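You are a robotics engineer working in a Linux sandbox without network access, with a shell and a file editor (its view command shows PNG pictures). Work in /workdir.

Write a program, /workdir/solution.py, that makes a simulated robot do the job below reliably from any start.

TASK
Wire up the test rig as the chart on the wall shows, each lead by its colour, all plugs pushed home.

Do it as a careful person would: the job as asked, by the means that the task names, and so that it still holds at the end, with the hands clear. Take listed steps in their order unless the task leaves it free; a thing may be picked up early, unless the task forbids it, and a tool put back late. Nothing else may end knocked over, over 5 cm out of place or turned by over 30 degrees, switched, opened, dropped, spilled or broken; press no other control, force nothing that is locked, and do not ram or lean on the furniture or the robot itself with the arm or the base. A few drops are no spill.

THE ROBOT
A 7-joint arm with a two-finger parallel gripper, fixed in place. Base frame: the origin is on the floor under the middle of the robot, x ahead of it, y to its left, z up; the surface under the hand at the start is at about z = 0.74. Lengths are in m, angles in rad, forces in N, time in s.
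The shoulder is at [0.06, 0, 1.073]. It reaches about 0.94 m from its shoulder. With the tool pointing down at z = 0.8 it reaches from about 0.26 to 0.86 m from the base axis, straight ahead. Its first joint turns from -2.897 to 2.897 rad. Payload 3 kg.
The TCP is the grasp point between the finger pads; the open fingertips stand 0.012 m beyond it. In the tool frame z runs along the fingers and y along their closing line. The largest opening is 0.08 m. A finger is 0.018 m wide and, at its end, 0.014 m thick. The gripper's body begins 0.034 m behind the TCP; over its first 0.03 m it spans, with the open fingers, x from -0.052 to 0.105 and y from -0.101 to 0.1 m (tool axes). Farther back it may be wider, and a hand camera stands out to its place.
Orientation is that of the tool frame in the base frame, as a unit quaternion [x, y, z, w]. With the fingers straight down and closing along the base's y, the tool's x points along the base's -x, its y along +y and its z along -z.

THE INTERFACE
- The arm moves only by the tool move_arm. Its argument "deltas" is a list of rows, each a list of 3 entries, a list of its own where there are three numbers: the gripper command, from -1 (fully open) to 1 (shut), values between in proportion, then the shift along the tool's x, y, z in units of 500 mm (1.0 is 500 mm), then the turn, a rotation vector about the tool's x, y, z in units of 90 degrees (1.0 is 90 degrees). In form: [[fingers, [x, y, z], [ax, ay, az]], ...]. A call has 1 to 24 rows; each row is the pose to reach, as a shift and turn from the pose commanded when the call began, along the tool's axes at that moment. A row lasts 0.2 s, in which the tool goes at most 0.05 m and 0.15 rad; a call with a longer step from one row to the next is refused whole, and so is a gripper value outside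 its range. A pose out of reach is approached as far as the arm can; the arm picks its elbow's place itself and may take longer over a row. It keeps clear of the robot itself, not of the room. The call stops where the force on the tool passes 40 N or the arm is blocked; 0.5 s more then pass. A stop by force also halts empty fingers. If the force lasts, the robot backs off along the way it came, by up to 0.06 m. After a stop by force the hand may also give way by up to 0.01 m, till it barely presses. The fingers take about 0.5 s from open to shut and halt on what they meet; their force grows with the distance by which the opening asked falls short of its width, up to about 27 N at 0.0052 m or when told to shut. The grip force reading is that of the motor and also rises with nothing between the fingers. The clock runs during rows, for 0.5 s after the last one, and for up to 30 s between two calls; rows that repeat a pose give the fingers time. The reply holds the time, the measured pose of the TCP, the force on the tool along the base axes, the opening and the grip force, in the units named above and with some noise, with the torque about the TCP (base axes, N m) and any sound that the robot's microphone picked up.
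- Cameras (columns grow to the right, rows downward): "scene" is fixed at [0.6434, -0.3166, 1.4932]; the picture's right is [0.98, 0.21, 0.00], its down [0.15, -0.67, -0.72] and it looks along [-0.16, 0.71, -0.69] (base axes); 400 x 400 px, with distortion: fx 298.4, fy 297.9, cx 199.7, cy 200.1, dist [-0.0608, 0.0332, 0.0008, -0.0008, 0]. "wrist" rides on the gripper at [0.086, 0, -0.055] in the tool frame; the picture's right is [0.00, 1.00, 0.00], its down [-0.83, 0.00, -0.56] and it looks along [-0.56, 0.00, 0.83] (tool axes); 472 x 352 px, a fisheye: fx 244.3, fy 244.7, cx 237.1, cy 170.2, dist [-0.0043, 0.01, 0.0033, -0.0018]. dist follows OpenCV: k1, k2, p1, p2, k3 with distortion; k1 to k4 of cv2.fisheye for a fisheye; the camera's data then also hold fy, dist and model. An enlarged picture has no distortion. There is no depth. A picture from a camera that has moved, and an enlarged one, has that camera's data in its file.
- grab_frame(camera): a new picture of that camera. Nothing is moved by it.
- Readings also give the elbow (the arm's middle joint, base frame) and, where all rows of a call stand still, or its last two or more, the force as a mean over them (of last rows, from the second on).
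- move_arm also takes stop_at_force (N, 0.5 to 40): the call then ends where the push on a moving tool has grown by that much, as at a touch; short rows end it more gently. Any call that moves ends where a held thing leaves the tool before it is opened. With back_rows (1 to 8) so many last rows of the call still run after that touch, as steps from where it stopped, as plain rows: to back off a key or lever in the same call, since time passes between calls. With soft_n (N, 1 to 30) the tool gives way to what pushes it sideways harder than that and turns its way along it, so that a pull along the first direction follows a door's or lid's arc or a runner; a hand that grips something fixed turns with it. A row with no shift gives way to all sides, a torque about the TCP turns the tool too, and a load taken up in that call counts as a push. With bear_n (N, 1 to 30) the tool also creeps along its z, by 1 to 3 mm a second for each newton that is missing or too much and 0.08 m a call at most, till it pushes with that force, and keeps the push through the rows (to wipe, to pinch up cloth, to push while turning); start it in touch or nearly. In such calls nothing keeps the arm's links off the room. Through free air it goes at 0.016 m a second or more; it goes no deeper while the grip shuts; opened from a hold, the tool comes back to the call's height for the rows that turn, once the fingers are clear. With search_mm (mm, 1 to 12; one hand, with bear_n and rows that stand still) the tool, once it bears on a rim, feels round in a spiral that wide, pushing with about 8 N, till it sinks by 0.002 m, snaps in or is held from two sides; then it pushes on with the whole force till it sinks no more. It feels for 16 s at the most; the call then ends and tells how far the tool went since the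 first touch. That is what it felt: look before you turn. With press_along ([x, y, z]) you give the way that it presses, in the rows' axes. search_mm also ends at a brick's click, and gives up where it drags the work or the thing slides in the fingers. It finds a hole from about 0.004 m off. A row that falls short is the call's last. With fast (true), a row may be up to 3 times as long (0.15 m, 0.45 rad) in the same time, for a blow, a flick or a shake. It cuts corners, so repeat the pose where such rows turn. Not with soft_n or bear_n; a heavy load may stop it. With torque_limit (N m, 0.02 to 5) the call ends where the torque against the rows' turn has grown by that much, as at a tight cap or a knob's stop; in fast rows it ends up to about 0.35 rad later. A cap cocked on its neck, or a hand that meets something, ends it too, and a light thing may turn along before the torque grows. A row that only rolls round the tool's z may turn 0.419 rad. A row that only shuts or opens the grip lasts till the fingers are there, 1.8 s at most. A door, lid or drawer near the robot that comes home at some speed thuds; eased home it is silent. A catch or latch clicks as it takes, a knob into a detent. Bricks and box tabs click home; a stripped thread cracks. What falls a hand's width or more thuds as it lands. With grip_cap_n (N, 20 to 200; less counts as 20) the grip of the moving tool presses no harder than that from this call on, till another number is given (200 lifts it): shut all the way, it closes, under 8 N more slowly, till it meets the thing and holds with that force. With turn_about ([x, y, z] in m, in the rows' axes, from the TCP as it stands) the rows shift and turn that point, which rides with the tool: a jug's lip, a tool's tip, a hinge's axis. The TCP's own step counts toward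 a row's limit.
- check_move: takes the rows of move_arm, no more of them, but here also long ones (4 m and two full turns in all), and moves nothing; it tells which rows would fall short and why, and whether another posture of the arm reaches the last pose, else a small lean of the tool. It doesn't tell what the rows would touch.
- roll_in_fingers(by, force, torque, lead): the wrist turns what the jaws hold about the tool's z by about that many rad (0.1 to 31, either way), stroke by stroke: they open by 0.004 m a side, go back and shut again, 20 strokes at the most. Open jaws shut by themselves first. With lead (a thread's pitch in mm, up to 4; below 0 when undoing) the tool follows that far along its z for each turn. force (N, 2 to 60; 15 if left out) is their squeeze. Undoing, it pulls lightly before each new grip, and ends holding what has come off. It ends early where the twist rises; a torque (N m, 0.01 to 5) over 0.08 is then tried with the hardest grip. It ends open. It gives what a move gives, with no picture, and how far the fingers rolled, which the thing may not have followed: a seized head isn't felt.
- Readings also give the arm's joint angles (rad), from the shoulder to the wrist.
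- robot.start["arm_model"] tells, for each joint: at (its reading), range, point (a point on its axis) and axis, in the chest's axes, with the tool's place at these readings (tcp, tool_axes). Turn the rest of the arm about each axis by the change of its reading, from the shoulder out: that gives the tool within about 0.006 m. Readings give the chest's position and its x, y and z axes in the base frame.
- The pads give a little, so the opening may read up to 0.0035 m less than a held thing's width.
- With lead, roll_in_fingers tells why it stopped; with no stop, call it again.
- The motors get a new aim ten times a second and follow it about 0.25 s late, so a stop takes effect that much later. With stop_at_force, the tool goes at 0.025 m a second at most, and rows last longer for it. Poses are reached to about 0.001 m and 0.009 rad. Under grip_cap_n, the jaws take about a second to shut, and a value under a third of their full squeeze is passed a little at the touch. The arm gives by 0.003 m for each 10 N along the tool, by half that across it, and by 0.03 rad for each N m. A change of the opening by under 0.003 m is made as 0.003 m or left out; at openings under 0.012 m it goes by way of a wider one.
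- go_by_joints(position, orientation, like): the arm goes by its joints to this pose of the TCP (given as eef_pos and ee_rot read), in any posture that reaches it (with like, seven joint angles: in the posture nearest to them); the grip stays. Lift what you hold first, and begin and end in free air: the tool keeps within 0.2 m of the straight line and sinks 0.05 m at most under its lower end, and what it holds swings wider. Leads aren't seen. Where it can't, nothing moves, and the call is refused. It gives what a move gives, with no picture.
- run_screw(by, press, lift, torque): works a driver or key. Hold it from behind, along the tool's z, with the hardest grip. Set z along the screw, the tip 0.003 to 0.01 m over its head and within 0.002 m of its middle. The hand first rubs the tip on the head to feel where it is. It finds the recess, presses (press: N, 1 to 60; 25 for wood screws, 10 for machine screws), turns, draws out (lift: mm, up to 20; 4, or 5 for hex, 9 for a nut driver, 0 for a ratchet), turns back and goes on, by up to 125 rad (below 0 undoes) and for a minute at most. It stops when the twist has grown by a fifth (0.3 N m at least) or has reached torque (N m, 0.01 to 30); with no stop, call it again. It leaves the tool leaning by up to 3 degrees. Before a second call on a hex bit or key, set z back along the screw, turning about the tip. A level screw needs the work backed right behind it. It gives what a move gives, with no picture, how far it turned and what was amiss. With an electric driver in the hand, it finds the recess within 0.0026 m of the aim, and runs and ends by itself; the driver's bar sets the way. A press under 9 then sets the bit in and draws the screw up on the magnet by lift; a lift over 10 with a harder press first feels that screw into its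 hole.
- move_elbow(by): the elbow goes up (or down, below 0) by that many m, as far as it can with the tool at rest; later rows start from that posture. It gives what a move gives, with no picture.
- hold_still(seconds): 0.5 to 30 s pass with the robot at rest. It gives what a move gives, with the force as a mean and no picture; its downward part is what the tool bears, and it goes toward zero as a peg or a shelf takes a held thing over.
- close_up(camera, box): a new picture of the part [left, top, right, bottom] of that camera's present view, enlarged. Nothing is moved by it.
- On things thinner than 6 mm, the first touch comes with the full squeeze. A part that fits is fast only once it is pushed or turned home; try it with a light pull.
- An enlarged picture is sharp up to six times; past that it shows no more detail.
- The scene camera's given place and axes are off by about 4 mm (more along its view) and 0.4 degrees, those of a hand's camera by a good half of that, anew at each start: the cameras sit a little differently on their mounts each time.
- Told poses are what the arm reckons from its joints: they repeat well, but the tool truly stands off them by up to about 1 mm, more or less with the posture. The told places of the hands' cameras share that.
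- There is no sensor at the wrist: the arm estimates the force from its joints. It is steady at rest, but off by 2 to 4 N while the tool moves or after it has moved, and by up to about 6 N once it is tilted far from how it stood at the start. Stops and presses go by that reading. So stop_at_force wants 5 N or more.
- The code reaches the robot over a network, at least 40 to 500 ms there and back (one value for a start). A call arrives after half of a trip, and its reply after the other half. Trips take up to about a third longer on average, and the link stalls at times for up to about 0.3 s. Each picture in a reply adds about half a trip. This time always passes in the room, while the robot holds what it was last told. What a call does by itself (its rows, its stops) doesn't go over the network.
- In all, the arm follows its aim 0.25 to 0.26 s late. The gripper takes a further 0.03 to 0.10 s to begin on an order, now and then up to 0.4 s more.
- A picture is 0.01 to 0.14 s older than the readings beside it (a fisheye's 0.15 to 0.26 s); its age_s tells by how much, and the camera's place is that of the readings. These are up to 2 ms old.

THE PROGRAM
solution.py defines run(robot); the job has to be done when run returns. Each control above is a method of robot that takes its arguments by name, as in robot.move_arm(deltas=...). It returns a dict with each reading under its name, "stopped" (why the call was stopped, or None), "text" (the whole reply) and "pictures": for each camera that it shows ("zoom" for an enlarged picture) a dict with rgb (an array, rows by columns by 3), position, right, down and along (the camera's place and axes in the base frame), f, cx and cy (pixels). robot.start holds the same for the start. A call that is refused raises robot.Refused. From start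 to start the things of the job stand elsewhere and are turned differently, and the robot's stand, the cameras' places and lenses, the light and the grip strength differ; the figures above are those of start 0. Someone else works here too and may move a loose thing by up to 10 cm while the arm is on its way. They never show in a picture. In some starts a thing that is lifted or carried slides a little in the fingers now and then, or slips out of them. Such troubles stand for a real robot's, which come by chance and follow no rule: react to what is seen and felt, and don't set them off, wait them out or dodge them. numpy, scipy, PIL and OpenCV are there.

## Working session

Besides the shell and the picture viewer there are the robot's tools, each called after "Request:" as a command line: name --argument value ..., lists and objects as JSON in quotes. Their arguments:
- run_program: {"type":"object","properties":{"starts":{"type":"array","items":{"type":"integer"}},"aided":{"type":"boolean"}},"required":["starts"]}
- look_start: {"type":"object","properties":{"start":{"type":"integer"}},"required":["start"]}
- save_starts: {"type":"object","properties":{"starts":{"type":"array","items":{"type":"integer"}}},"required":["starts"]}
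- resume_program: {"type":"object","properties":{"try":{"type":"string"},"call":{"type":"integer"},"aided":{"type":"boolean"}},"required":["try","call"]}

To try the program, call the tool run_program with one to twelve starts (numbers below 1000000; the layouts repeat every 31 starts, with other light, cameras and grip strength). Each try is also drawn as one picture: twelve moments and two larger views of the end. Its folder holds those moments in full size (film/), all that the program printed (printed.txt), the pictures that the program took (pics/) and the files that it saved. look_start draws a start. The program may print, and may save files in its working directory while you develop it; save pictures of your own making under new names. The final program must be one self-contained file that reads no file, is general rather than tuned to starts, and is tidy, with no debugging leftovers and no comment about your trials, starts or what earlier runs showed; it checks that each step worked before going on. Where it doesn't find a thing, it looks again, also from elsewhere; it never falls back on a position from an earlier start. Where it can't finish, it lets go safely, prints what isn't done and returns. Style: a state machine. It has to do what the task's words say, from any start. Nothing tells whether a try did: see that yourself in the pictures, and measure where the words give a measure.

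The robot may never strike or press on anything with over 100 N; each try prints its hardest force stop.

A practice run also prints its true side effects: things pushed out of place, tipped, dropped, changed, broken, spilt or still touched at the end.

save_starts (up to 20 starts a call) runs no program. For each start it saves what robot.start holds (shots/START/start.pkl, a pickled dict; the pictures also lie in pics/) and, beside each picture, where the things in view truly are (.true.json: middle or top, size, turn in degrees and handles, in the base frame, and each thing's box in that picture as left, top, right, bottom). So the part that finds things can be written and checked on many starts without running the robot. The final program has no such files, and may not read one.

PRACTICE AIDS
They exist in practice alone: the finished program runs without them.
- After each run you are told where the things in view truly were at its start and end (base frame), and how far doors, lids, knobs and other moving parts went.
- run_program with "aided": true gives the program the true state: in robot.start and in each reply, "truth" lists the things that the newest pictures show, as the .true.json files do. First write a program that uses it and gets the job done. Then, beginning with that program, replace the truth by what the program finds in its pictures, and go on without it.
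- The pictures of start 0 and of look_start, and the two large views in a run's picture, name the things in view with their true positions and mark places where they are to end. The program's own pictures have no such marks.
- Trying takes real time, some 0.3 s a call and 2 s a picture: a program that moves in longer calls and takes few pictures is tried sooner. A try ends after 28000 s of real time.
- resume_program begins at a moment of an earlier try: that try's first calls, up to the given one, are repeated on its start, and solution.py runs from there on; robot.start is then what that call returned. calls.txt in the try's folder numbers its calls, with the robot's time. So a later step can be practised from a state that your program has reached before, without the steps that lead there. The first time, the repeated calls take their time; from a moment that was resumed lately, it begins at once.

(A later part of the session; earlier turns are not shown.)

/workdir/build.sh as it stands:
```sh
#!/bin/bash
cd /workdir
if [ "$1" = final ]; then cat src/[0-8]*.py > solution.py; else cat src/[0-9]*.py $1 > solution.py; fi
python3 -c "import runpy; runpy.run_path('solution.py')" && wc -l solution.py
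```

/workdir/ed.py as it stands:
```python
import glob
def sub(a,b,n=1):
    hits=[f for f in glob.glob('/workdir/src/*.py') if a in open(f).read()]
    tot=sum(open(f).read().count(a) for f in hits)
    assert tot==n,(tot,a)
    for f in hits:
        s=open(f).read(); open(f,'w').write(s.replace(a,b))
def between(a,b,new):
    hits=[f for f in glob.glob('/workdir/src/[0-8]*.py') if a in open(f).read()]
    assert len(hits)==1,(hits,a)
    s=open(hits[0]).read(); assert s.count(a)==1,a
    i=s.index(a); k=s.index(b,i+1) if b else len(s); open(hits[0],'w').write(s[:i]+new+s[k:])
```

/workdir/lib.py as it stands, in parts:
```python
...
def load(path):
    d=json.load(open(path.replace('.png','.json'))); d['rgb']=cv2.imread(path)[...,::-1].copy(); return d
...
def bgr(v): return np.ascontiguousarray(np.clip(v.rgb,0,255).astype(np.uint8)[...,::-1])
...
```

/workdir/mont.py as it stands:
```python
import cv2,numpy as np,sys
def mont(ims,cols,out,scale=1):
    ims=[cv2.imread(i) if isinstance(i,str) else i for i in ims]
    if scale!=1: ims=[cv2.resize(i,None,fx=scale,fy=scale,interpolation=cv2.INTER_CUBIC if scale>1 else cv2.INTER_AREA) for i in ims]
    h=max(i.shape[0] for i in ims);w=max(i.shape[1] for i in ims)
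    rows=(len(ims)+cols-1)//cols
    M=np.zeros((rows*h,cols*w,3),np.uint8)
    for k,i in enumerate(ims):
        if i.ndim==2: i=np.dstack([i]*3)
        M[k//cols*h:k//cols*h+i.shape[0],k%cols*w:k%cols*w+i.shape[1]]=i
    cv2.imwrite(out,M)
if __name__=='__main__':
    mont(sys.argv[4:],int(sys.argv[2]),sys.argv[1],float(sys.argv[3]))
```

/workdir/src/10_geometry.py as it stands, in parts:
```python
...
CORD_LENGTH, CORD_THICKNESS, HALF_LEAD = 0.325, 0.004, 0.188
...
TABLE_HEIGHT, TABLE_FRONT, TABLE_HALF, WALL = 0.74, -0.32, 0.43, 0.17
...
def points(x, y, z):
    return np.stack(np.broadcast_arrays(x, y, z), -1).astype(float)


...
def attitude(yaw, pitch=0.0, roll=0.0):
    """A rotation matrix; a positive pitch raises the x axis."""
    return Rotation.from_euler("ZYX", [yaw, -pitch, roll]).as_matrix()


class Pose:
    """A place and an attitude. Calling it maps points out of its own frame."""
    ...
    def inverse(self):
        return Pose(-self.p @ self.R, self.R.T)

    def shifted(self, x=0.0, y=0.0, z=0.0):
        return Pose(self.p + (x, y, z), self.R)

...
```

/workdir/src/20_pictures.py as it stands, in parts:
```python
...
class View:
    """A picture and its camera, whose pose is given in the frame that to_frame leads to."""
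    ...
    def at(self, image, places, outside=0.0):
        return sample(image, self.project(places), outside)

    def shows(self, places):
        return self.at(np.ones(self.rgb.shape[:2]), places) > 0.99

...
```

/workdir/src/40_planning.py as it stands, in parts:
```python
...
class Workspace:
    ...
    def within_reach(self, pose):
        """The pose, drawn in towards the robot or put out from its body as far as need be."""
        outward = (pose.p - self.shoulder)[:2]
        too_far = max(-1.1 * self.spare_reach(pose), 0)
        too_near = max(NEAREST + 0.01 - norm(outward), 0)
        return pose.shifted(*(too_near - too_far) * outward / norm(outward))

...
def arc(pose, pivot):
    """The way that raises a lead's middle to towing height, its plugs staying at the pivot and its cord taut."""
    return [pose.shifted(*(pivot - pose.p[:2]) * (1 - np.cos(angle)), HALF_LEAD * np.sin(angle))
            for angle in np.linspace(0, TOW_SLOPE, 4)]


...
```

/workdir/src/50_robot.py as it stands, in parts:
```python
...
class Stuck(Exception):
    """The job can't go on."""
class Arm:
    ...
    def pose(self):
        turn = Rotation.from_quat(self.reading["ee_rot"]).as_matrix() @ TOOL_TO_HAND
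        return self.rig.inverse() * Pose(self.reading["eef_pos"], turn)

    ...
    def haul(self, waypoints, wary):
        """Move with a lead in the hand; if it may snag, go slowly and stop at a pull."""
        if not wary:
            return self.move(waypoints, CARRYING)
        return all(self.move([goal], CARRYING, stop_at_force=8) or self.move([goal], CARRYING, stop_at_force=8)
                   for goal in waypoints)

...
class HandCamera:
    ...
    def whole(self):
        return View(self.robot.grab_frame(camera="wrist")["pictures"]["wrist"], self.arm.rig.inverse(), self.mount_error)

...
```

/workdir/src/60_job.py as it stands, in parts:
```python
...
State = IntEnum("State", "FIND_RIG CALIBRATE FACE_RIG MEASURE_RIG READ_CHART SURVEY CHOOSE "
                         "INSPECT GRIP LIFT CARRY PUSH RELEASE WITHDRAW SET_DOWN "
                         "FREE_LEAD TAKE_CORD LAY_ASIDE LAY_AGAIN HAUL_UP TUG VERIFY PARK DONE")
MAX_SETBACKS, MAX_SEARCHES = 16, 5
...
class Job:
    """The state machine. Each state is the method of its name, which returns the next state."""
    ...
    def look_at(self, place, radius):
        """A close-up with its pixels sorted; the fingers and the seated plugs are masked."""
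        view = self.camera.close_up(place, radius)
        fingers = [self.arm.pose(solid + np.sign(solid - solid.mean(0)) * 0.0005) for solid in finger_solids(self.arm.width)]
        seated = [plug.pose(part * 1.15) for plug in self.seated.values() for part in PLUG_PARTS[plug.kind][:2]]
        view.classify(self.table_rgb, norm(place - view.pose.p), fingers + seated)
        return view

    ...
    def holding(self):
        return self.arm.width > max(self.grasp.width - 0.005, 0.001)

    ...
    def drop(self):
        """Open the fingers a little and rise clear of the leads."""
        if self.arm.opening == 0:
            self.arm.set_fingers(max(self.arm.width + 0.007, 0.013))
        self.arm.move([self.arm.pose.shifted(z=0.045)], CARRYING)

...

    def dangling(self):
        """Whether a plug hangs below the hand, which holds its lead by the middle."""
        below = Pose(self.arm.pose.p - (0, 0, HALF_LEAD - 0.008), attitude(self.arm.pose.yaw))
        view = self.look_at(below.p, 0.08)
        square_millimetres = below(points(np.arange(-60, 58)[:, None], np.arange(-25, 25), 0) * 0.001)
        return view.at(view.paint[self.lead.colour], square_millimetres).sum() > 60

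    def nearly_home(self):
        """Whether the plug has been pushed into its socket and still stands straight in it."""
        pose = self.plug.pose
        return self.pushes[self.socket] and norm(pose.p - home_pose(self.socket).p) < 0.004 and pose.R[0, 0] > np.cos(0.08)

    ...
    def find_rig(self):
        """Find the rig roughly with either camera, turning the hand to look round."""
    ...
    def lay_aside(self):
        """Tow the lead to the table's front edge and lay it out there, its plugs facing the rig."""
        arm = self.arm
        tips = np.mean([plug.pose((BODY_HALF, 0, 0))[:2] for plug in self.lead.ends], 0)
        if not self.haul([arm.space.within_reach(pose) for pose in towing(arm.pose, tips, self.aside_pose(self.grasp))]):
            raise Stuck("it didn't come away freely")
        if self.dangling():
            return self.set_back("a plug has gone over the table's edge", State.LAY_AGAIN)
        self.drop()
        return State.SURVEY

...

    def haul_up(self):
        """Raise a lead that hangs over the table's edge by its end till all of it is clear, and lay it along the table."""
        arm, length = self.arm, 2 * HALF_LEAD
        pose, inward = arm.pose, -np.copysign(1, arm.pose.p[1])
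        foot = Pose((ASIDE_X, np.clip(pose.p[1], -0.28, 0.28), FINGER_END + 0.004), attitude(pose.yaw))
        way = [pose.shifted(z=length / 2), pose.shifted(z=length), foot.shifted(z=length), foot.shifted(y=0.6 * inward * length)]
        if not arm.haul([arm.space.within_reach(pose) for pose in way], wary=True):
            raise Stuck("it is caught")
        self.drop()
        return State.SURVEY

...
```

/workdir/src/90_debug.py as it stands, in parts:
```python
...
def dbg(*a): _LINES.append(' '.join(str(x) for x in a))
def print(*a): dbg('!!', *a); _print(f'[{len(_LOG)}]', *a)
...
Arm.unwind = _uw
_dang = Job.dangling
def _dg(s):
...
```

View /workdir/v/a.png

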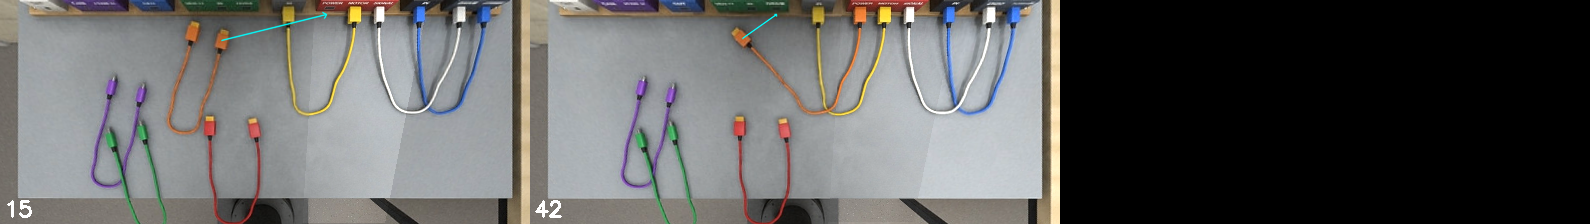

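Request:
run_program --starts '[200,201,202,203,204,205,206,207,208,209,210,211]'

```text
start 200: the program ran to its end; ended at 640 s after 460 calls; force stops 0; side effects: none; picture: runs/033_start200/film.png
truly, at the start (base frame, m): green lead middle [0.625, 0.086, 0.742]; green plug middle [0.715, 0.142, 0.745], turned -69.0 degrees; green plug middle [0.733, 0.094, 0.745], turned -69.0 degrees; purple lead middle [0.553, 0.007, 0.743]; purple plug middle [0.646, 0.059, 0.745], turned -75.0 degrees; purple plug middle [0.661, 0.008, 0.746], turned -77.0 degrees; orange lead middle [0.642, -0.034, 0.744]; orange plug middle [0.748, -0.035, 0.745], turned -104.0 degrees; orange plug middle [0.737, -0.086, 0.745], turned -105.0 degrees; red lead middle [0.577, -0.089, 0.742]; red plug middle [0.683, -0.088, 0.745], turned -103.0 degrees; red plug middle [0.671, -0.138, 0.745], turned -103.0 degrees; yellow lead middle [0.57, -0.233, 0.742]; yellow plug middle [0.676, -0.239, 0.745], turned -108.0 degrees; yellow plug middle [0.66, -0.289, 0.745], turned -108.0 degrees; blue lead middle [0.488, -0.303, 0.742]
truly, at the end (base frame, m): green lead middle [0.664, 0.018, 0.751]; green plug middle [0.763, 0.085, 0.763], turned -90.0 degrees; green plug middle [0.763, -0.055, 0.763], turned -90.0 degrees; purple lead middle [0.659, 0.159, 0.752]; purple plug middle [0.763, 0.189, 0.763], turned -90.0 degrees; purple plug middle [0.763, 0.125, 0.763], turned -90.0 degrees; orange lead middle [0.663, -0.203, 0.753]; orange plug middle [0.762, -0.135, 0.763], turned -90.0 degrees; orange plug middle [0.762, -0.271, 0.763], turned -90.0 degrees; red lead middle [0.661, -0.039, 0.752]; red plug middle [0.762, 0.015, 0.763], turned -90.0 degrees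; red plug middle [0.762, -0.095, 0.763], turned -90.0 degrees; yellow lead middle [0.661, -0.256, 0.751]; yellow plug middle [0.762, -0.203, 0.763], turned -90.0 degrees; yellow plug middle [0.762, -0.311, 0.763], turned -90.0 degrees; blue lead middle [0.661, -0.47, 0.752]
All plugs are home.

start 201: the program ran to its end; ended at 699 s after 515 calls; force stops 0; side effects: none; picture: runs/033_start201/film.png
truly, at the start (base frame, m): green lead middle [0.055, 0.528, 0.742]; green plug middle [0.123, 0.612, 0.745], turned -53.0 degrees; green plug middle [0.154, 0.57, 0.745], turned -53.0 degrees; purple lead middle [0.206, 0.538, 0.742]; purple plug middle [0.268, 0.625, 0.745], turned -50.0 degrees; purple plug middle [0.302, 0.585, 0.745], turned -50.0 degrees; orange lead middle [0.265, 0.438, 0.744]; orange plug middle [0.309, 0.535, 0.745], turned -38.0 degrees; orange plug middle [0.348, 0.505, 0.746], turned -37.0 degrees; red lead middle [0.281, 0.419, 0.744]; red plug middle [0.376, 0.467, 0.745], turned -77.0 degrees; red plug middle [0.387, 0.416, 0.745], turned -75.0 degrees; yellow lead middle [0.444, 0.381, 0.743]; yellow plug middle [0.457, 0.49, 0.745], turned -38.0 degrees; yellow plug middle [0.498, 0.458, 0.745], turned -38.0 degrees; blue lead middle [0.437, 0.272, 0.742]
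truly, at the end (base frame, m): green lead middle [0.281, 0.586, 0.751]; green plug middle [0.302, 0.705, 0.763], turned -45.0 degrees; green plug middle [0.401, 0.606, 0.763], turned -45.0 degrees; purple lead middle [0.178, 0.684, 0.752]; purple plug middle [0.229, 0.779, 0.763], turned -45.0 degrees; purple plug middle [0.274, 0.734, 0.763], turned -45.0 degrees; orange lead middle [0.436, 0.432, 0.751]; orange plug middle [0.457, 0.549, 0.763], turned -45.0 degrees; orange plug middle [0.554, 0.453, 0.763], turned -45.0 degrees; red lead middle [0.318, 0.546, 0.752]; red plug middle [0.351, 0.656, 0.763], turned -45.0 degrees; red plug middle [0.429, 0.578, 0.763], turned -45.0 degrees; yellow lead middle [0.494, 0.38, 0.752]; yellow plug middle [0.505, 0.501, 0.763], turned -45.0 degrees; yellow plug middle [0.582, 0.425, 0.763], turned -45.0 degrees; blue lead middle [0.623, 0.242, 0.753]
All plugs are home.

start 202: the program ran to its end; ended at 614 s after 459 calls; force stops 0; side effects: none; picture: runs/033_start202/film.png
truly, at the start (base frame, m): green lead middle [0.326, 0.579, 0.742]; green plug middle [0.408, 0.648, 0.745], turned -64.0 degrees; green plug middle [0.431, 0.602, 0.745], turned -64.0 degrees; purple lead middle [0.336, 0.417, 0.742]; purple plug middle [0.378, 0.516, 0.745], turned -37.0 degrees; purple plug middle [0.419, 0.484, 0.745], turned -37.0 degrees; orange lead middle [0.521, 0.359, 0.742]; orange plug middle [0.545, 0.452, 0.745], turned -12.0 degrees; orange plug middle [0.596, 0.442, 0.745], turned -12.0 degrees; red lead middle [0.531, 0.281, 0.742]; red plug middle [0.576, 0.377, 0.745], turned -39.0 degrees; red plug middle [0.617, 0.345, 0.745], turned -39.0 degrees; yellow lead middle [0.623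, 0.277, 0.742]; yellow plug middle [0.651, 0.382, 0.745], turned -34.0 degrees; yellow plug middle [0.693, 0.352, 0.745], turned -35.0 degrees; blue lead middle [0.632, 0.108, 0.742]
truly, at the end (base frame, m): green lead middle [0.458, 0.48, 0.751]; green plug middle [0.479, 0.599, 0.763], turned -45.0 degrees; green plug middle [0.578, 0.5, 0.763], turned -45.0 degrees; purple lead middle [0.354, 0.578, 0.752]; purple plug middle [0.406, 0.673, 0.763], turned -45.0 degrees; purple plug middle [0.451, 0.628, 0.763], turned -45.0 degrees; orange lead middle [0.604, 0.338, 0.753]; orange plug middle [0.634, 0.443, 0.763], turned -45.0 degrees; orange plug middle [0.731, 0.347, 0.763], turned -45.0 degrees; red lead middle [0.496, 0.439, 0.752]; red plug middle [0.528, 0.55, 0.763], turned -45.0 degrees; red plug middle [0.606, 0.472, 0.763], turned -45.0 degrees; yellow lead middle [0.656, 0.28, 0.751]; yellow plug middle [0.682, 0.395, 0.763], turned -45.0 degrees; yellow plug middle [0.759, 0.319, 0.763], turned -45.0 degrees; blue lead middle [0.799, 0.136, 0.752]
All plugs are home.

start 203: the program ran to its end; ended at 641 s after 486 calls; force stops 0; side effects: none; picture: runs/033_start203/film.png
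truly, at the start (base frame, m): green lead middle [0.218, 0.504, 0.742]; green plug middle [0.247, 0.607, 0.745], turned -29.0 degrees; green plug middle [0.292, 0.582, 0.745], turned -30.0 degrees; purple lead middle [0.328, 0.403, 0.742]; purple plug middle [0.37, 0.502, 0.745], turned -37.0 degrees; purple plug middle [0.411, 0.471, 0.745], turned -37.0 degrees; orange lead middle [0.457, 0.385, 0.742]; orange plug middle [0.547, 0.441, 0.745], turned -72.0 degrees; orange plug middle [0.563, 0.393, 0.745], turned -70.0 degrees; red lead middle [0.422, 0.313, 0.744]; red plug middle [0.502, 0.391, 0.746], turned -55.0 degrees; red plug middle [0.523, 0.334, 0.745], turned -61.0 degrees; yellow lead middle [0.51, 0.282, 0.742]; yellow plug middle [0.6, 0.339, 0.745], turned -72.0 degrees; yellow plug middle [0.616, 0.29, 0.745], turned -72.0 degrees; blue lead middle [0.573, 0.073, 0.742]
truly, at the end (base frame, m): green lead middle [0.388, 0.48, 0.751]; green plug middle [0.409, 0.599, 0.763], turned -45.0 degrees; green plug middle [0.507, 0.5, 0.763], turned -45.0 degrees; purple lead middle [0.284, 0.578, 0.752]; purple plug middle [0.335, 0.673, 0.763], turned -45.0 degrees; purple plug middle [0.38, 0.628, 0.763], turned -45.0 degrees; orange lead middle [0.542, 0.325, 0.753]; orange plug middle [0.564, 0.443, 0.763], turned -45.0 degrees; orange plug middle [0.66, 0.347, 0.763], turned -45.0 degrees; red lead middle [0.426, 0.439, 0.752]; red plug middle [0.457, 0.55, 0.763], turned -45.0 degrees; red plug middle [0.535, 0.472, 0.763], turned -45.0 degrees; yellow lead middle [0.578, 0.286, 0.751]; yellow plug middle [0.612, 0.395, 0.763], turned -45.0 degrees; yellow plug middle [0.688, 0.319, 0.763], turned -45.0 degrees; blue lead middle [0.729,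 0.136, 0.753]
All plugs are home.

start 204: the program ran to its end; ended at 661 s after 495 calls; force stops 0; side effects: none; picture: runs/033_start204/film.png
truly, at the start (base frame, m): green lead middle [0.256, 0.565, 0.742]; green plug middle [0.322, 0.649, 0.745], turned -52.0 degrees; green plug middle [0.354, 0.608, 0.745], turned -52.0 degrees; purple lead middle [0.362, 0.361, 0.745]; purple plug middle [0.392, 0.464, 0.746], turned -30.0 degrees; purple plug middle [0.437, 0.437, 0.745], turned -31.0 degrees; orange lead middle [0.394, 0.446, 0.742]; orange plug middle [0.438, 0.543, 0.745], turned -39.0 degrees; orange plug middle [0.479, 0.51, 0.745], turned -39.0 degrees; red lead middle [0.427, 0.324, 0.742]; red plug middle [0.507, 0.394, 0.745], turned -63.0 degrees; red plug middle [0.531, 0.347, 0.745], turned -63.0 degrees; yellow lead middle [0.546, 0.25, 0.742]; yellow plug middle [0.621, 0.327, 0.745], turned -59.0 degrees; yellow plug middle [0.648, 0.282, 0.745], turned -59.0 degrees; blue lead middle [0.694, 0.132, 0.742]
truly, at the end (base frame, m): green lead middle [0.388, 0.479, 0.753]; green plug middle [0.408, 0.599, 0.763], turned -45.0 degrees; green plug middle [0.508, 0.5, 0.763], turned -45.0 degrees; purple lead middle [0.286, 0.576, 0.752]; purple plug middle [0.335, 0.673, 0.763], turned -45.0 degrees; purple plug middle [0.38, 0.628, 0.763], turned -45.0 degrees; orange lead middle [0.541, 0.326, 0.752]; orange plug middle [0.564, 0.443, 0.763], turned -45.0 degrees; orange plug middle [0.66, 0.347, 0.763], turned -45.0 degrees; red lead middle [0.425, 0.44, 0.751]; red plug middle [0.457, 0.549, 0.763], turned -45.0 degrees; red plug middle [0.535, 0.472, 0.763], turned -45.0 degrees; yellow lead middle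 [0.579, 0.285, 0.751]; yellow plug middle [0.612, 0.395, 0.763], turned -45.0 degrees; yellow plug middle [0.688, 0.319, 0.763], turned -45.0 degrees; blue lead middle [0.729, 0.136, 0.751]
All plugs are home.

start 205: the program ran to its end; ended at 805 s after 519 calls; force stops 0; side effects: none; picture: runs/033_start205/film.png
truly, at the start (base frame, m): green lead middle [0.278, 0.468, 0.743]; green plug middle [0.309, 0.57, 0.745], turned -36.0 degrees; green plug middle [0.362, 0.54, 0.746], turned -32.0 degrees; purple lead middle [0.286, 0.272, 0.742]; purple plug middle [0.31, 0.376, 0.745], turned -27.0 degrees; purple plug middle [0.356, 0.353, 0.745], turned -27.0 degrees; orange lead middle [0.315, 0.449, 0.743]; orange plug middle [0.401, 0.513, 0.745], turned -70.0 degrees; orange plug middle [0.42, 0.464, 0.745], turned -64.0 degrees; red lead middle [0.412, 0.226, 0.742]; red plug middle [0.421, 0.332, 0.745], turned -19.0 degrees; red plug middle [0.471, 0.315, 0.745], turned -19.0 degrees; yellow lead middle [0.481, 0.253, 0.742]; yellow plug middle [0.523, 0.355, 0.745], turned -58.0 degrees; yellow plug middle [0.551, 0.311, 0.745], turned -58.0 degrees; blue lead middle [0.648, 0.123, 0.743]
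truly, at the end (base frame, m): green lead middle [0.352, 0.444, 0.751]; green plug middle [0.373, 0.564, 0.763], turned -45.0 degrees; green plug middle [0.472, 0.465, 0.763], turned -45.0 degrees; purple lead middle [0.248, 0.543, 0.752]; purple plug middle [0.3, 0.638, 0.763], turned -45.0 degrees; purple plug middle [0.345, 0.592, 0.763], turned -45.0 degrees; orange lead middle [0.5, 0.299, 0.753]; orange plug middle [0.528, 0.408, 0.763], turned -45.0 degrees; orange plug middle [0.624, 0.312, 0.763], turned -45.0 degrees; red lead middle [0.389, 0.405, 0.752]; red plug middle [0.422, 0.514, 0.763], turned -45.0 degrees; red plug middle [0.5, 0.436, 0.763], turned -45.0 degrees; yellow lead middle [0.563, 0.238, 0.751]; yellow plug middle [0.576, 0.36, 0.763], turned -45.0 degrees; yellow plug middle [0.653, 0.283, 0.763], turned -45.0 degrees; blue lead middle [0.693, 0.102, 0.751]
All plugs are home.

start 206: the program ran to its end; ended at 566 s after 457 calls; force stops 0; side effects: none; picture: runs/033_start206/film.png
truly, at the start (base frame, m): green lead middle [0.274, 0.554, 0.742]; green plug middle [0.276, 0.661, 0.745], turned -16.0 degrees; green plug middle [0.327, 0.648, 0.745], turned -15.0 degrees; purple lead middle [0.257, 0.484, 0.744]; purple plug middle [0.348, 0.541, 0.746], turned -72.0 degrees; purple plug middle [0.366, 0.489, 0.745], turned -75.0 degrees; orange lead middle [0.452, 0.38, 0.742]; orange plug middle [0.511, 0.47, 0.745], turned -48.0 degrees; orange plug middle [0.546, 0.431, 0.745], turned -48.0 degrees; red lead middle [0.421, 0.255, 0.742]; red plug middle [0.48, 0.344, 0.745], turned -47.0 degrees; red plug middle [0.515, 0.306, 0.745], turned -47.0 degrees; yellow lead middle [0.616, 0.209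, 0.742]; yellow plug middle [0.669, 0.302, 0.745], turned -44.0 degrees; yellow plug middle [0.706, 0.266, 0.745], turned -44.0 degrees; blue lead middle [0.678, 0.14, 0.742]
truly, at the end (base frame, m): green lead middle [0.388, 0.48, 0.751]; green plug middle [0.408, 0.599, 0.763], turned -45.0 degrees; green plug middle [0.507, 0.5, 0.763], turned -45.0 degrees; purple lead middle [0.284, 0.578, 0.752]; purple plug middle [0.335, 0.673, 0.763], turned -45.0 degrees; purple plug middle [0.38, 0.628, 0.763], turned -45.0 degrees; orange lead middle [0.542, 0.325, 0.753]; orange plug middle [0.564, 0.443, 0.763], turned -45.0 degrees; orange plug middle [0.66, 0.347, 0.763], turned -45.0 degrees; red lead middle [0.425, 0.44, 0.752]; red plug middle [0.457, 0.549, 0.763], turned -45.0 degrees; red plug middle [0.535, 0.471, 0.763], turned -45.0 degrees; yellow lead middle [0.578, 0.286, 0.751]; yellow plug middle [0.612, 0.395, 0.763], turned -45.0 degrees; yellow plug middle [0.688, 0.319, 0.763], turned -45.0 degrees; blue lead middle [0.717, 0.154, 0.752]
All plugs are home.

start 207: the program ran to its end; ended at 686 s after 497 calls; force stops 0; side effects: none; picture: runs/033_start207/film.png
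truly, at the start (base frame, m): green lead middle [0.245, 0.341, 0.742]; green plug middle [0.287, 0.44, 0.745], turned -37.0 degrees; green plug middle [0.33, 0.408, 0.746], turned -38.0 degrees; purple lead middle [0.322, 0.392, 0.757]; purple plug middle [0.338, 0.483, 0.745], turned -14.0 degrees; purple plug middle [0.388, 0.47, 0.745], turned -14.0 degrees; orange lead middle [0.501, 0.328, 0.742]; orange plug middle [0.573, 0.407, 0.745], turned -57.0 degrees; orange plug middle [0.602, 0.364, 0.745], turned -57.0 degrees; red lead middle [0.398, 0.263, 0.743]; red plug middle [0.453, 0.354, 0.745], turned -45.0 degrees; red plug middle [0.49, 0.317, 0.746], turned -45.0 degrees; yellow lead middle [0.477, 0.219, 0.742]; yellow plug middle [0.54, 0.305, 0.745], turned -51.0 degrees; yellow plug middle [0.573, 0.265, 0.745], turned -51.0 degrees; blue lead middle [0.644, 0.088, 0.746]
truly, at the end (base frame, m): green lead middle [0.423, 0.444, 0.751]; green plug middle [0.444, 0.564, 0.763], turned -45.0 degrees; green plug middle [0.543, 0.465, 0.763], turned -45.0 degrees; purple lead middle [0.314, 0.562, 0.766]; purple plug middle [0.37, 0.638, 0.763], turned -45.0 degrees; purple plug middle [0.416, 0.592, 0.763], turned -45.0 degrees; orange lead middle [0.577, 0.29, 0.751]; orange plug middle [0.599, 0.408, 0.763], turned -45.0 degrees; orange plug middle [0.695, 0.312, 0.763], turned -45.0 degrees; red lead middle [0.46, 0.404, 0.752]; red plug middle [0.493, 0.514, 0.763], turned -45.0 degrees; red plug middle [0.571, 0.436, 0.763], turned -45.0 degrees; yellow lead middle [0.613, 0.251, 0.752]; yellow plug middle [0.647, 0.36, 0.763], turned -45.0 degrees; yellow plug middle [0.723, 0.283, 0.763], turned -45.0 degrees; blue lead middle [0.757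, 0.108, 0.753]
All plugs are home.

start 208: the program ran to its end; ended at 929 s after 602 calls; force stops 0; side effects: rig orange lead a on the floor; rig orange lead b on the floor; picture: runs/033_start208/film.png
truly, at the start (base frame, m): green lead middle [0.284, 0.513, 0.742]; green plug middle [0.295, 0.62, 0.745], turned -20.0 degrees; green plug middle [0.344, 0.602, 0.745], turned -20.0 degrees; purple lead middle [0.356, 0.358, 0.743]; purple plug middle [0.369, 0.465, 0.745], turned -20.0 degrees; purple plug middle [0.413, 0.447, 0.746], turned -18.0 degrees; orange lead middle [0.412, 0.362, 0.743]; orange plug middle [0.476, 0.447, 0.745], turned -51.0 degrees; orange plug middle [0.509, 0.407, 0.745], turned -52.0 degrees; red lead middle [0.469, 0.378, 0.744]; red plug middle [0.555, 0.432, 0.745], turned -69.0 degrees; red plug middle [0.574, 0.384, 0.745], turned -68.0 degrees; yellow lead middle [0.516, 0.18, 0.742]; yellow plug middle [0.574, 0.27, 0.745], turned -47.0 degrees; yellow plug middle [0.61, 0.232, 0.745], turned -47.0 degrees; blue lead middle [0.552, 0.079, 0.742]
truly, at the end (base frame, m): green lead middle [0.423, 0.444, 0.752]; green plug middle [0.444, 0.564, 0.763], turned -45.0 degrees; green plug middle [0.543, 0.465, 0.763], turned -45.0 degrees; purple lead middle [0.321, 0.541, 0.752]; purple plug middle [0.37, 0.637, 0.763], turned -44.0 degrees; purple plug middle [0.416, 0.592, 0.763], turned -45.0 degrees; orange lead middle [0.375, 0.074, 0.003]; orange plug middle [0.306, 0.152, 0.005], turned 14.0 degrees; red lead middle [0.457, 0.411, 0.752]; red plug middle [0.493, 0.514, 0.763], turned -45.0 degrees; red plug middle [0.571, 0.436, 0.763], turned -45.0 degrees; yellow lead middle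 [0.614, 0.25, 0.752]; yellow plug middle [0.647, 0.36, 0.763], turned -45.0 degrees; yellow plug middle [0.723, 0.283, 0.763], turned -45.0 degrees; blue lead middle [0.764, 0.1, 0.753]; blue plug middle [0.798, 0.209, 0.763], turned -45.0 degrees
Not done: orange plug into socket 7 from the left; orange plug into socket 9 from the left.

start 209: the program ran to its end; ended at 704 s after 484 calls; force stops 0; side effects: none; picture: runs/033_start209/film.png
truly, at the start (base frame, m): green lead middle [0.118, 0.394, 0.742]; green plug middle [0.148, 0.499, 0.746], turned -28.0 degrees; green plug middle [0.195, 0.47, 0.745], turned -32.0 degrees; purple lead middle [0.137, 0.485, 0.742]; purple plug middle [0.213, 0.56, 0.745], turned -59.0 degrees; purple plug middle [0.24, 0.516, 0.745], turned -59.0 degrees; orange lead middle [0.298, 0.452, 0.742]; orange plug middle [0.375, 0.527, 0.745], turned -60.0 degrees; orange plug middle [0.401, 0.481, 0.745], turned -60.0 degrees; red lead middle [0.373, 0.299, 0.744]; red plug middle [0.388, 0.408, 0.745], turned -20.0 degrees; red plug middle [0.414, 0.388, 0.746], turned -6.0 degrees; yellow lead middle [0.448, 0.3, 0.744]; yellow plug middle [0.52, 0.377, 0.745], turned -59.0 degrees; yellow plug middle [0.55, 0.335, 0.745], turned -58.0 degrees; blue lead middle [0.516, 0.206, 0.742]
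truly, at the end (base frame, m): green lead middle [0.282, 0.515, 0.753]; green plug middle [0.302, 0.635, 0.763], turned -45.0 degrees; green plug middle [0.401, 0.536, 0.763], turned -45.0 degrees; purple lead middle [0.178, 0.614, 0.752]; purple plug middle [0.229, 0.708, 0.763], turned -45.0 degrees; purple plug middle [0.274, 0.663, 0.763], turned -45.0 degrees; orange lead middle [0.436, 0.36, 0.753]; orange plug middle [0.457, 0.479, 0.763], turned -45.0 degrees; orange plug middle [0.554, 0.382, 0.763], turned -45.0 degrees; red lead middle [0.318, 0.475, 0.751]; red plug middle [0.351, 0.585, 0.763], turned -45.0 degrees; red plug middle [0.429, 0.507, 0.763], turned -45.0 degrees; yellow lead middle [0.468, 0.325, 0.752]; yellow plug middle [0.506, 0.431, 0.763], turned -45.0 degrees; yellow plug middle [0.582, 0.354, 0.763], turned -45.0 degrees; blue lead middle [0.623, 0.171, 0.752]
All plugs are home.

start 210: the program ran to its end; ended at 640 s after 491 calls; force stops 0; side effects: none; picture: runs/033_start210/film.png
truly, at the start (base frame, m): green lead middle [0.277, 0.479, 0.742]; green plug middle [0.318, 0.578, 0.745], turned -37.0 degrees; green plug middle [0.36, 0.547, 0.745], turned -37.0 degrees; purple lead middle [0.318, 0.417, 0.742]; purple plug middle [0.383, 0.502, 0.745], turned -52.0 degrees; purple plug middle [0.415, 0.461, 0.745], turned -52.0 degrees; orange lead middle [0.437, 0.275, 0.742]; orange plug middle [0.445, 0.382, 0.745], turned -19.0 degrees; orange plug middle [0.494, 0.365, 0.745], turned -19.0 degrees; red lead middle [0.56, 0.244, 0.744]; red plug middle [0.57, 0.353, 0.745], turned -17.0 degrees; red plug middle [0.612, 0.332, 0.745], turned -14.0 degrees; yellow lead middle [0.606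, 0.196, 0.743]; yellow plug middle [0.664, 0.276, 0.746], turned -55.0 degrees; yellow plug middle [0.703, 0.252, 0.745], turned -50.0 degrees; blue lead middle [0.639, 0.122, 0.743]
truly, at the end (base frame, m): green lead middle [0.423, 0.444, 0.751]; green plug middle [0.444, 0.564, 0.763], turned -45.0 degrees; green plug middle [0.543, 0.465, 0.763], turned -45.0 degrees; purple lead middle [0.319, 0.543, 0.752]; purple plug middle [0.37, 0.638, 0.763], turned -45.0 degrees; purple plug middle [0.416, 0.592, 0.763], turned -45.0 degrees; orange lead middle [0.577, 0.29, 0.753]; orange plug middle [0.599, 0.408, 0.763], turned -45.0 degrees; orange plug middle [0.695, 0.312, 0.763], turned -45.0 degrees; red lead middle [0.468, 0.398, 0.753]; red plug middle [0.493, 0.514, 0.763], turned -45.0 degrees; red plug middle [0.571, 0.436, 0.763], turned -45.0 degrees; yellow lead middle [0.614, 0.25, 0.751]; yellow plug middle [0.647, 0.36, 0.763], turned -45.0 degrees; yellow plug middle [0.723, 0.283, 0.763], turned -45.0 degrees; blue lead middle [0.772, 0.094, 0.752]
All plugs are home.

start 211: the program ran to its end; ended at 639 s after 484 calls; force stops 0; side effects: none; picture: runs/033_start211/film.png
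truly, at the start (base frame, m): green lead middle [0.25, 0.623, 0.742]; green plug middle [0.278, 0.727, 0.745], turned -29.0 degrees; green plug middle [0.323, 0.702, 0.745], turned -29.0 degrees; purple lead middle [0.406, 0.465, 0.742]; purple plug middle [0.455, 0.561, 0.745], turned -41.0 degrees; purple plug middle [0.494, 0.527, 0.745], turned -41.0 degrees; orange lead middle [0.482, 0.402, 0.742]; orange plug middle [0.526, 0.501, 0.745], turned -36.0 degrees; orange plug middle [0.565, 0.467, 0.745], turned -38.0 degrees; red lead middle [0.411, 0.327, 0.744]; red plug middle [0.45, 0.429, 0.745], turned -34.0 degrees; red plug middle [0.488, 0.398, 0.746], turned -31.0 degrees; yellow lead middle [0.505, 0.337, 0.742]; yellow plug middle [0.593, 0.404, 0.745], turned -81.0 degrees; yellow plug middle [0.601, 0.353, 0.745], turned -81.0 degrees; blue lead middle [0.577, 0.176, 0.742]
truly, at the end (base frame, m): green lead middle [0.388, 0.551, 0.752]; green plug middle [0.409, 0.67, 0.763], turned -45.0 degrees; green plug middle [0.508, 0.571, 0.763], turned -45.0 degrees; purple lead middle [0.284, 0.649, 0.752]; purple plug middle [0.335, 0.744, 0.763], turned -45.0 degrees; purple plug middle [0.38, 0.698, 0.763], turned -45.0 degrees; orange lead middle [0.542, 0.396, 0.751]; orange plug middle [0.564, 0.514, 0.763], turned -45.0 degrees; orange plug middle [0.66, 0.418, 0.763], turned -45.0 degrees; red lead middle [0.425, 0.51, 0.752]; red plug middle [0.457, 0.62, 0.763], turned -45.0 degrees; red plug middle [0.535, 0.542, 0.763], turned -45.0 degrees; yellow lead middle [0.591, 0.347, 0.752]; yellow plug middle [0.612, 0.466, 0.763], turned -45.0 degrees; yellow plug middle [0.688, 0.389, 0.763], turned -45.0 degrees; blue lead middle [0.728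, 0.207, 0.752]
All plugs are home.
```

```bash
cd /workdir; cp -r src old/src_033; ls runs/033_start208/pics | wc -l; ls runs/033_start208/pics | head -4; ls runs/033_start208/pics | tail -2; cat runs/033_start208/pics/$(ls runs/033_start208/pics | grep json | sed -n 30p); head -5 runs/033_start208/calls.txt; ls runs/033_start208/film
```

```text
452
000_scene.json
000_scene.png
000_wrist.json
000_wrist.png
655_zoom.json
655_zoom.png
{"position": [0.3377, 0.3785, 0.8382], "right": [-0.9372, 0.3487, -0.0018], "down": [0.2866, 0.7734, 0.5654], "along": [0.1986, 0.5294, -0.8248], "f": 932.1, "cx": 242.7, "cy": 80.7, "age_s": 0.195}1 0.1 s grab_frame
2 3.6 s move_arm
3 4.8 s move_arm
4 5.0 s grab_frame
5 5.4 s close_up
00_0s.png
01_29s.png
02_72s.png
03_111s.png
04_157s.png
05_227s.png
06_288s.png
07_403s.png
08_559s.png
09_690s.png
10_810s.png
11_929s.png
```

View /workdir/runs/033_start208/film.png

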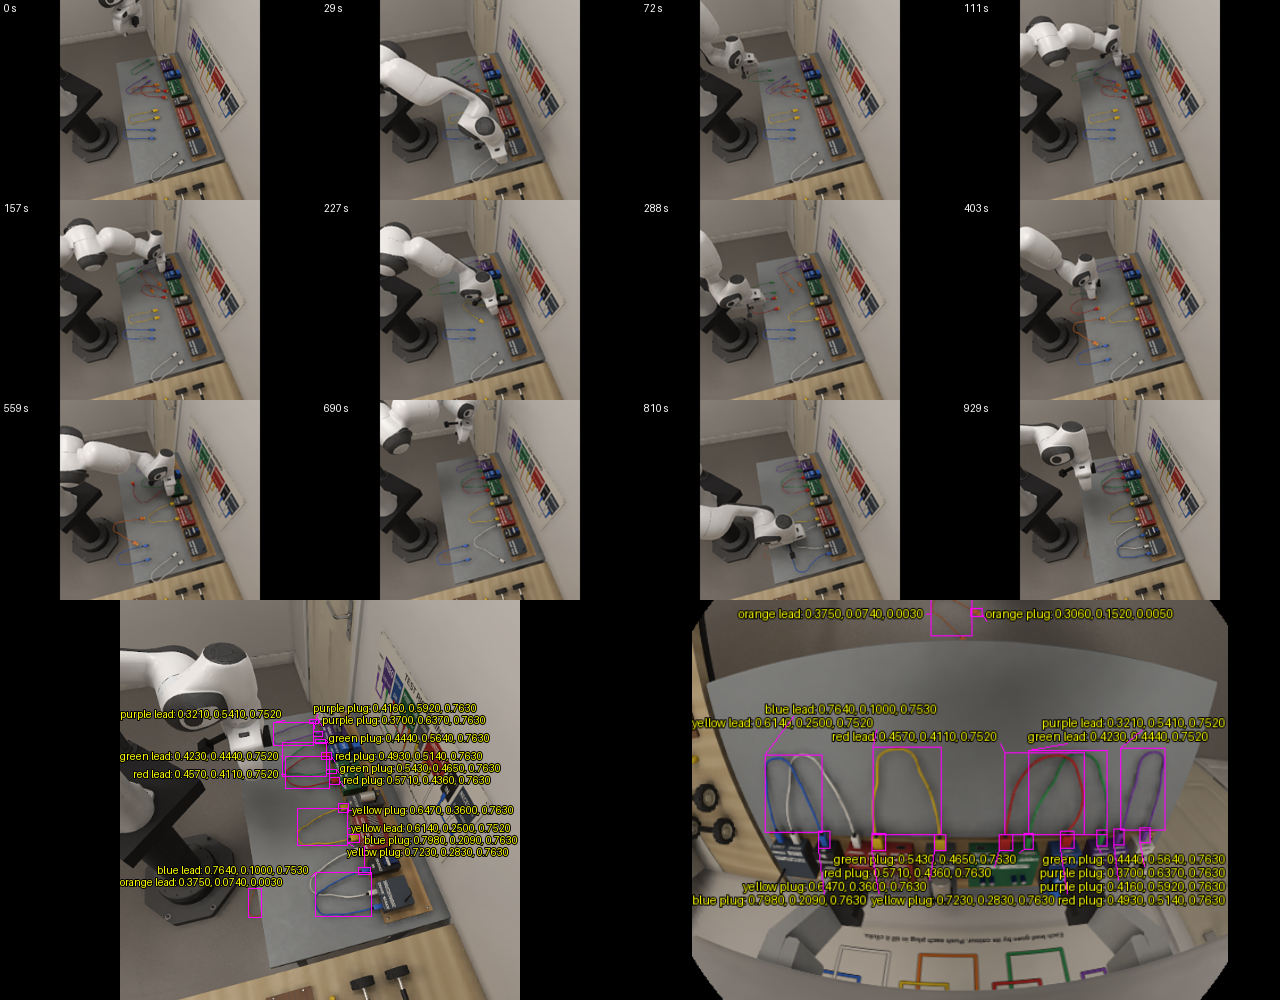

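```bash
cd /workdir && cat > fin.py <<'E'
from lib import *
class Fin:
    """a try of the final build: pictures only"""
    def __init__(s,name):
        s.dir='runs/'+name; s.files=[f for f in sorted(glob.glob(s.dir+'/pics/*.png'),key=lambda f:int(os.path.basename(f).split('_')[0])) if '/000_' not in f]
        calls=[l.split() for l in open(s.dir+'/calls.txt')]; s.calls=[(int(c[0]),float(c[1])) for c in calls if c[3] in('grab_frame','close_up')]
        s.rig=find_rig(View(load(s.files[0])))
        for f in s.files[1:12]:
            if 'wrist' in f: s.rig=find_rig(View(load(f))) or s.rig
    def view(s,k): return View(load(s.files[k]),s.rig.inverse())
    def tops(s,a=0,b=9999,cols=3,out='v/a.png',res=0.0017):
        xs=np.arange(0.02,-0.42,-res); ys=np.arange(0.45,-0.45,-res); P=points(xs[:,None],ys,0.008); ims=[]; k=18
        while k<len(s.files)-2:
            if a<=s.calls[k][1]<=b and s.view(k).pose.p[2]>0.36:
                im=np.zeros(P.shape); W=np.zeros(P.shape[:2])+1e-9
                for v in (s.view(k+1),s.view(k),s.view(k+2)):
                    w=v.shows(P)&(W<.5); im+=v.at(v.rgb,P)*w[...,None]; W+=w
                im=np.ascontiguousarray(np.clip(im/W[...,None],0,255).astype(np.uint8)[...,::-1]); cv2.putText(im,str(s.calls[k]),(4,im.shape[0]-8),0,.6,(255,255,255),2); ims.append(im); k+=3
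            else: k+=1
        mont(ims,cols,out)
    def show(s,a,b,cols=5,out='v/a.png',size=320):
        ims=[]
        for k,(c,t) in enumerate(s.calls):
            if a<=c<=b:
                v=s.view(k); im=cv2.resize(bgr(v),(size,size)); cv2.putText(im,f'{c} {np.round(v.pose.p*1000)}',(4,20),0,.55,(255,255,255),2); ims.append(im)
        mont(ims,min(cols,len(ims)),out)
E
rm -f v/a.png; python3 -c "
from fin import *
f=Fin('033_start208'); print(len(f.files),len(f.calls)); f.tops(240,650)"
```

```text
224 224
```

View /workdir/v/a.png

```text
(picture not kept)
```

```bash
cd /workdir; sed -n 364,380p runs/033_start208/calls.txt | tr '\n' ';'; rm -f v/a.png; python3 -c "
from fin import *
f=Fin('033_start208'); f.show(368,378,size=480)
for k,(c,t) in enumerate(f.calls):
    if 368<=c<=378: v=f.view(k); print(c,v.pose.p,v.pose.R[:,2])"
```

```text
364 604.0 s move_arm;365 604.3 s close_up;366 604.8 s close_up;367 605.4 s close_up;368 609.2 s move_arm;369 609.4 s close_up;370 611.3 s move_arm;371 614.5 s move_arm;372 615.6 s move_arm;373 621.2 s move_arm;374 626.7 s move_arm;375 626.9 s close_up;376 628.3 s move_arm;377 629.8 s move_arm;378 633.4 s move_arm;379 633.6 s close_up;380 634.0 s close_up;369 [-0.4009 -0.0898  0.2002] [ 0.3866 -0.0006 -0.9222]
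375 [-0.3924 -0.1121  0.0713] [-0.0057  0.5586 -0.8294]
```

View /workdir/v/a.png

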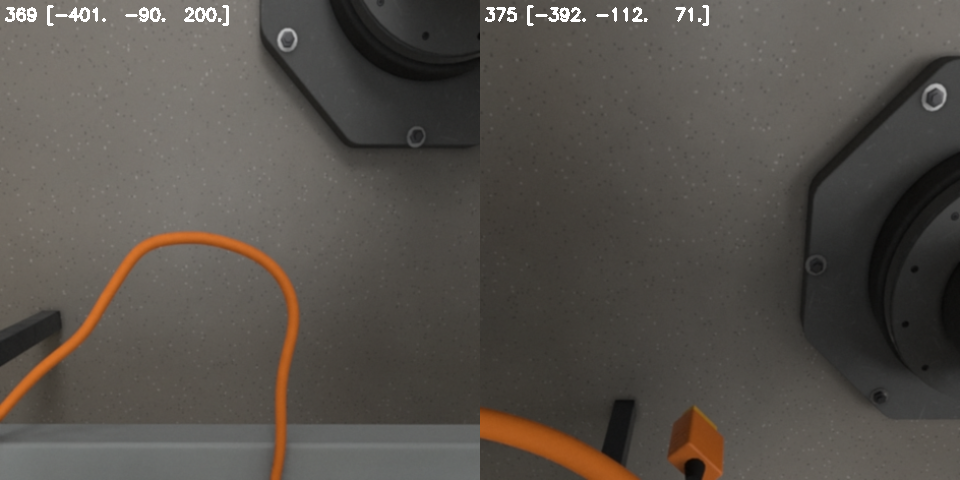

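```bash
cd /workdir && sed -n 1,86p src/20_pictures.py | grep -n "def rays" -A12; python3 - <<'E'
from ed import *
between("    def dangling(self):","    def nearly_home",'''    def strands_on_table(self):
        """How many strands of the lead that the hand holds in front of the table are seen to run onto it."""
        line = points(TABLE_FRONT + 0.015, self.arm.pose.p[1] + np.arange(-0.11, 0.11, 0.001), 0)
        view = self.look_at(line.mean(0), 0.07)
        covered = np.convolve(view.at(view.paint[self.lead.colour] * view.before_rig, line), np.ones(3)) > 1.5
        return np.sum(covered[1:] > covered[:-1])

''')
between("        if self.dangling():\n","    def haul_up(self):",'''        return State.LEAVE_LEAD

    def leave_lead(self):
        """Let go of the cord, unless one of its plugs may have gone over the table's edge."""
        if self.arm.pose.p[0] < TABLE_FRONT - 0.015 and self.strands_on_table() < 2:
            return State.LAY_AGAIN
        self.drop()
        return State.SURVEY

    def lay_again(self):
        """Raise the lead by its middle till both plugs hang clear, and lay it out a little nearer to the rig."""
        arm = self.arm
        pose = Pose(arm.pose.p, attitude(arm.pose.yaw))
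        over = pose.shifted(x=HALF_LEAD + 0.04)
        way = [pose.shifted(z=0.12), pose.shifted(z=0.23), over.shifted(z=0.23), over.shifted(z=HALF_LEAD - 0.01),
               *arc(pose.shifted(x=0.02), over.p[:2])[::-1]]
        if not (arm.haul([arm.space.within_reach(pose) for pose in way], wary=True) and self.holding()):
            raise Stuck("it didn't come back onto the table")
        return State.LEAVE_LEAD

''')
sub('''"FREE_LEAD TAKE_CORD LAY_ASIDE LAY_AGAIN''','''"FREE_LEAD TAKE_CORD LAY_ASIDE LEAVE_LEAD LAY_AGAIN''')
s=open('src/90_debug.py').read(); s=s[:s.index('_dang = Job.dangling')]
open('src/90_debug.py','w').write(s+'''_str = Job.strands_on_table
def _dg(s):
    r = _str(s); s.camera.whole(); dbg('   strands', s.lead.colour, len(_LOG) - 1, r); return r
Job.strands_on_table = _dg
''')
E
./build.sh
```

```text
74:    def rays(self):
75-        """The direction of each pixel of a picture without distortion."""
76-        rows, columns = np.indices(self.rgb.shape[:2])
77-        flat = (np.stack([columns, rows], -1) - self.centre) / self.focal
78-        return points(flat[..., 0], flat[..., 1], 1) @ self.pose.R.T
79-
80-    def silhouette(self, solids):
81-        """A mask of the pixels that convex solids cover, each given by its corners."""
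82-        mask = np.zeros(self.rgb.shape[:2], np.uint8)
83-        for corners in solids:
84-            cv2.fillConvexPoly(mask, cv2.convexHull(np.clip(self.project(corners), -9999, 9999).astype(np.int32)), 1)
85-        return mask > 0
86-
1765 solution.py
```

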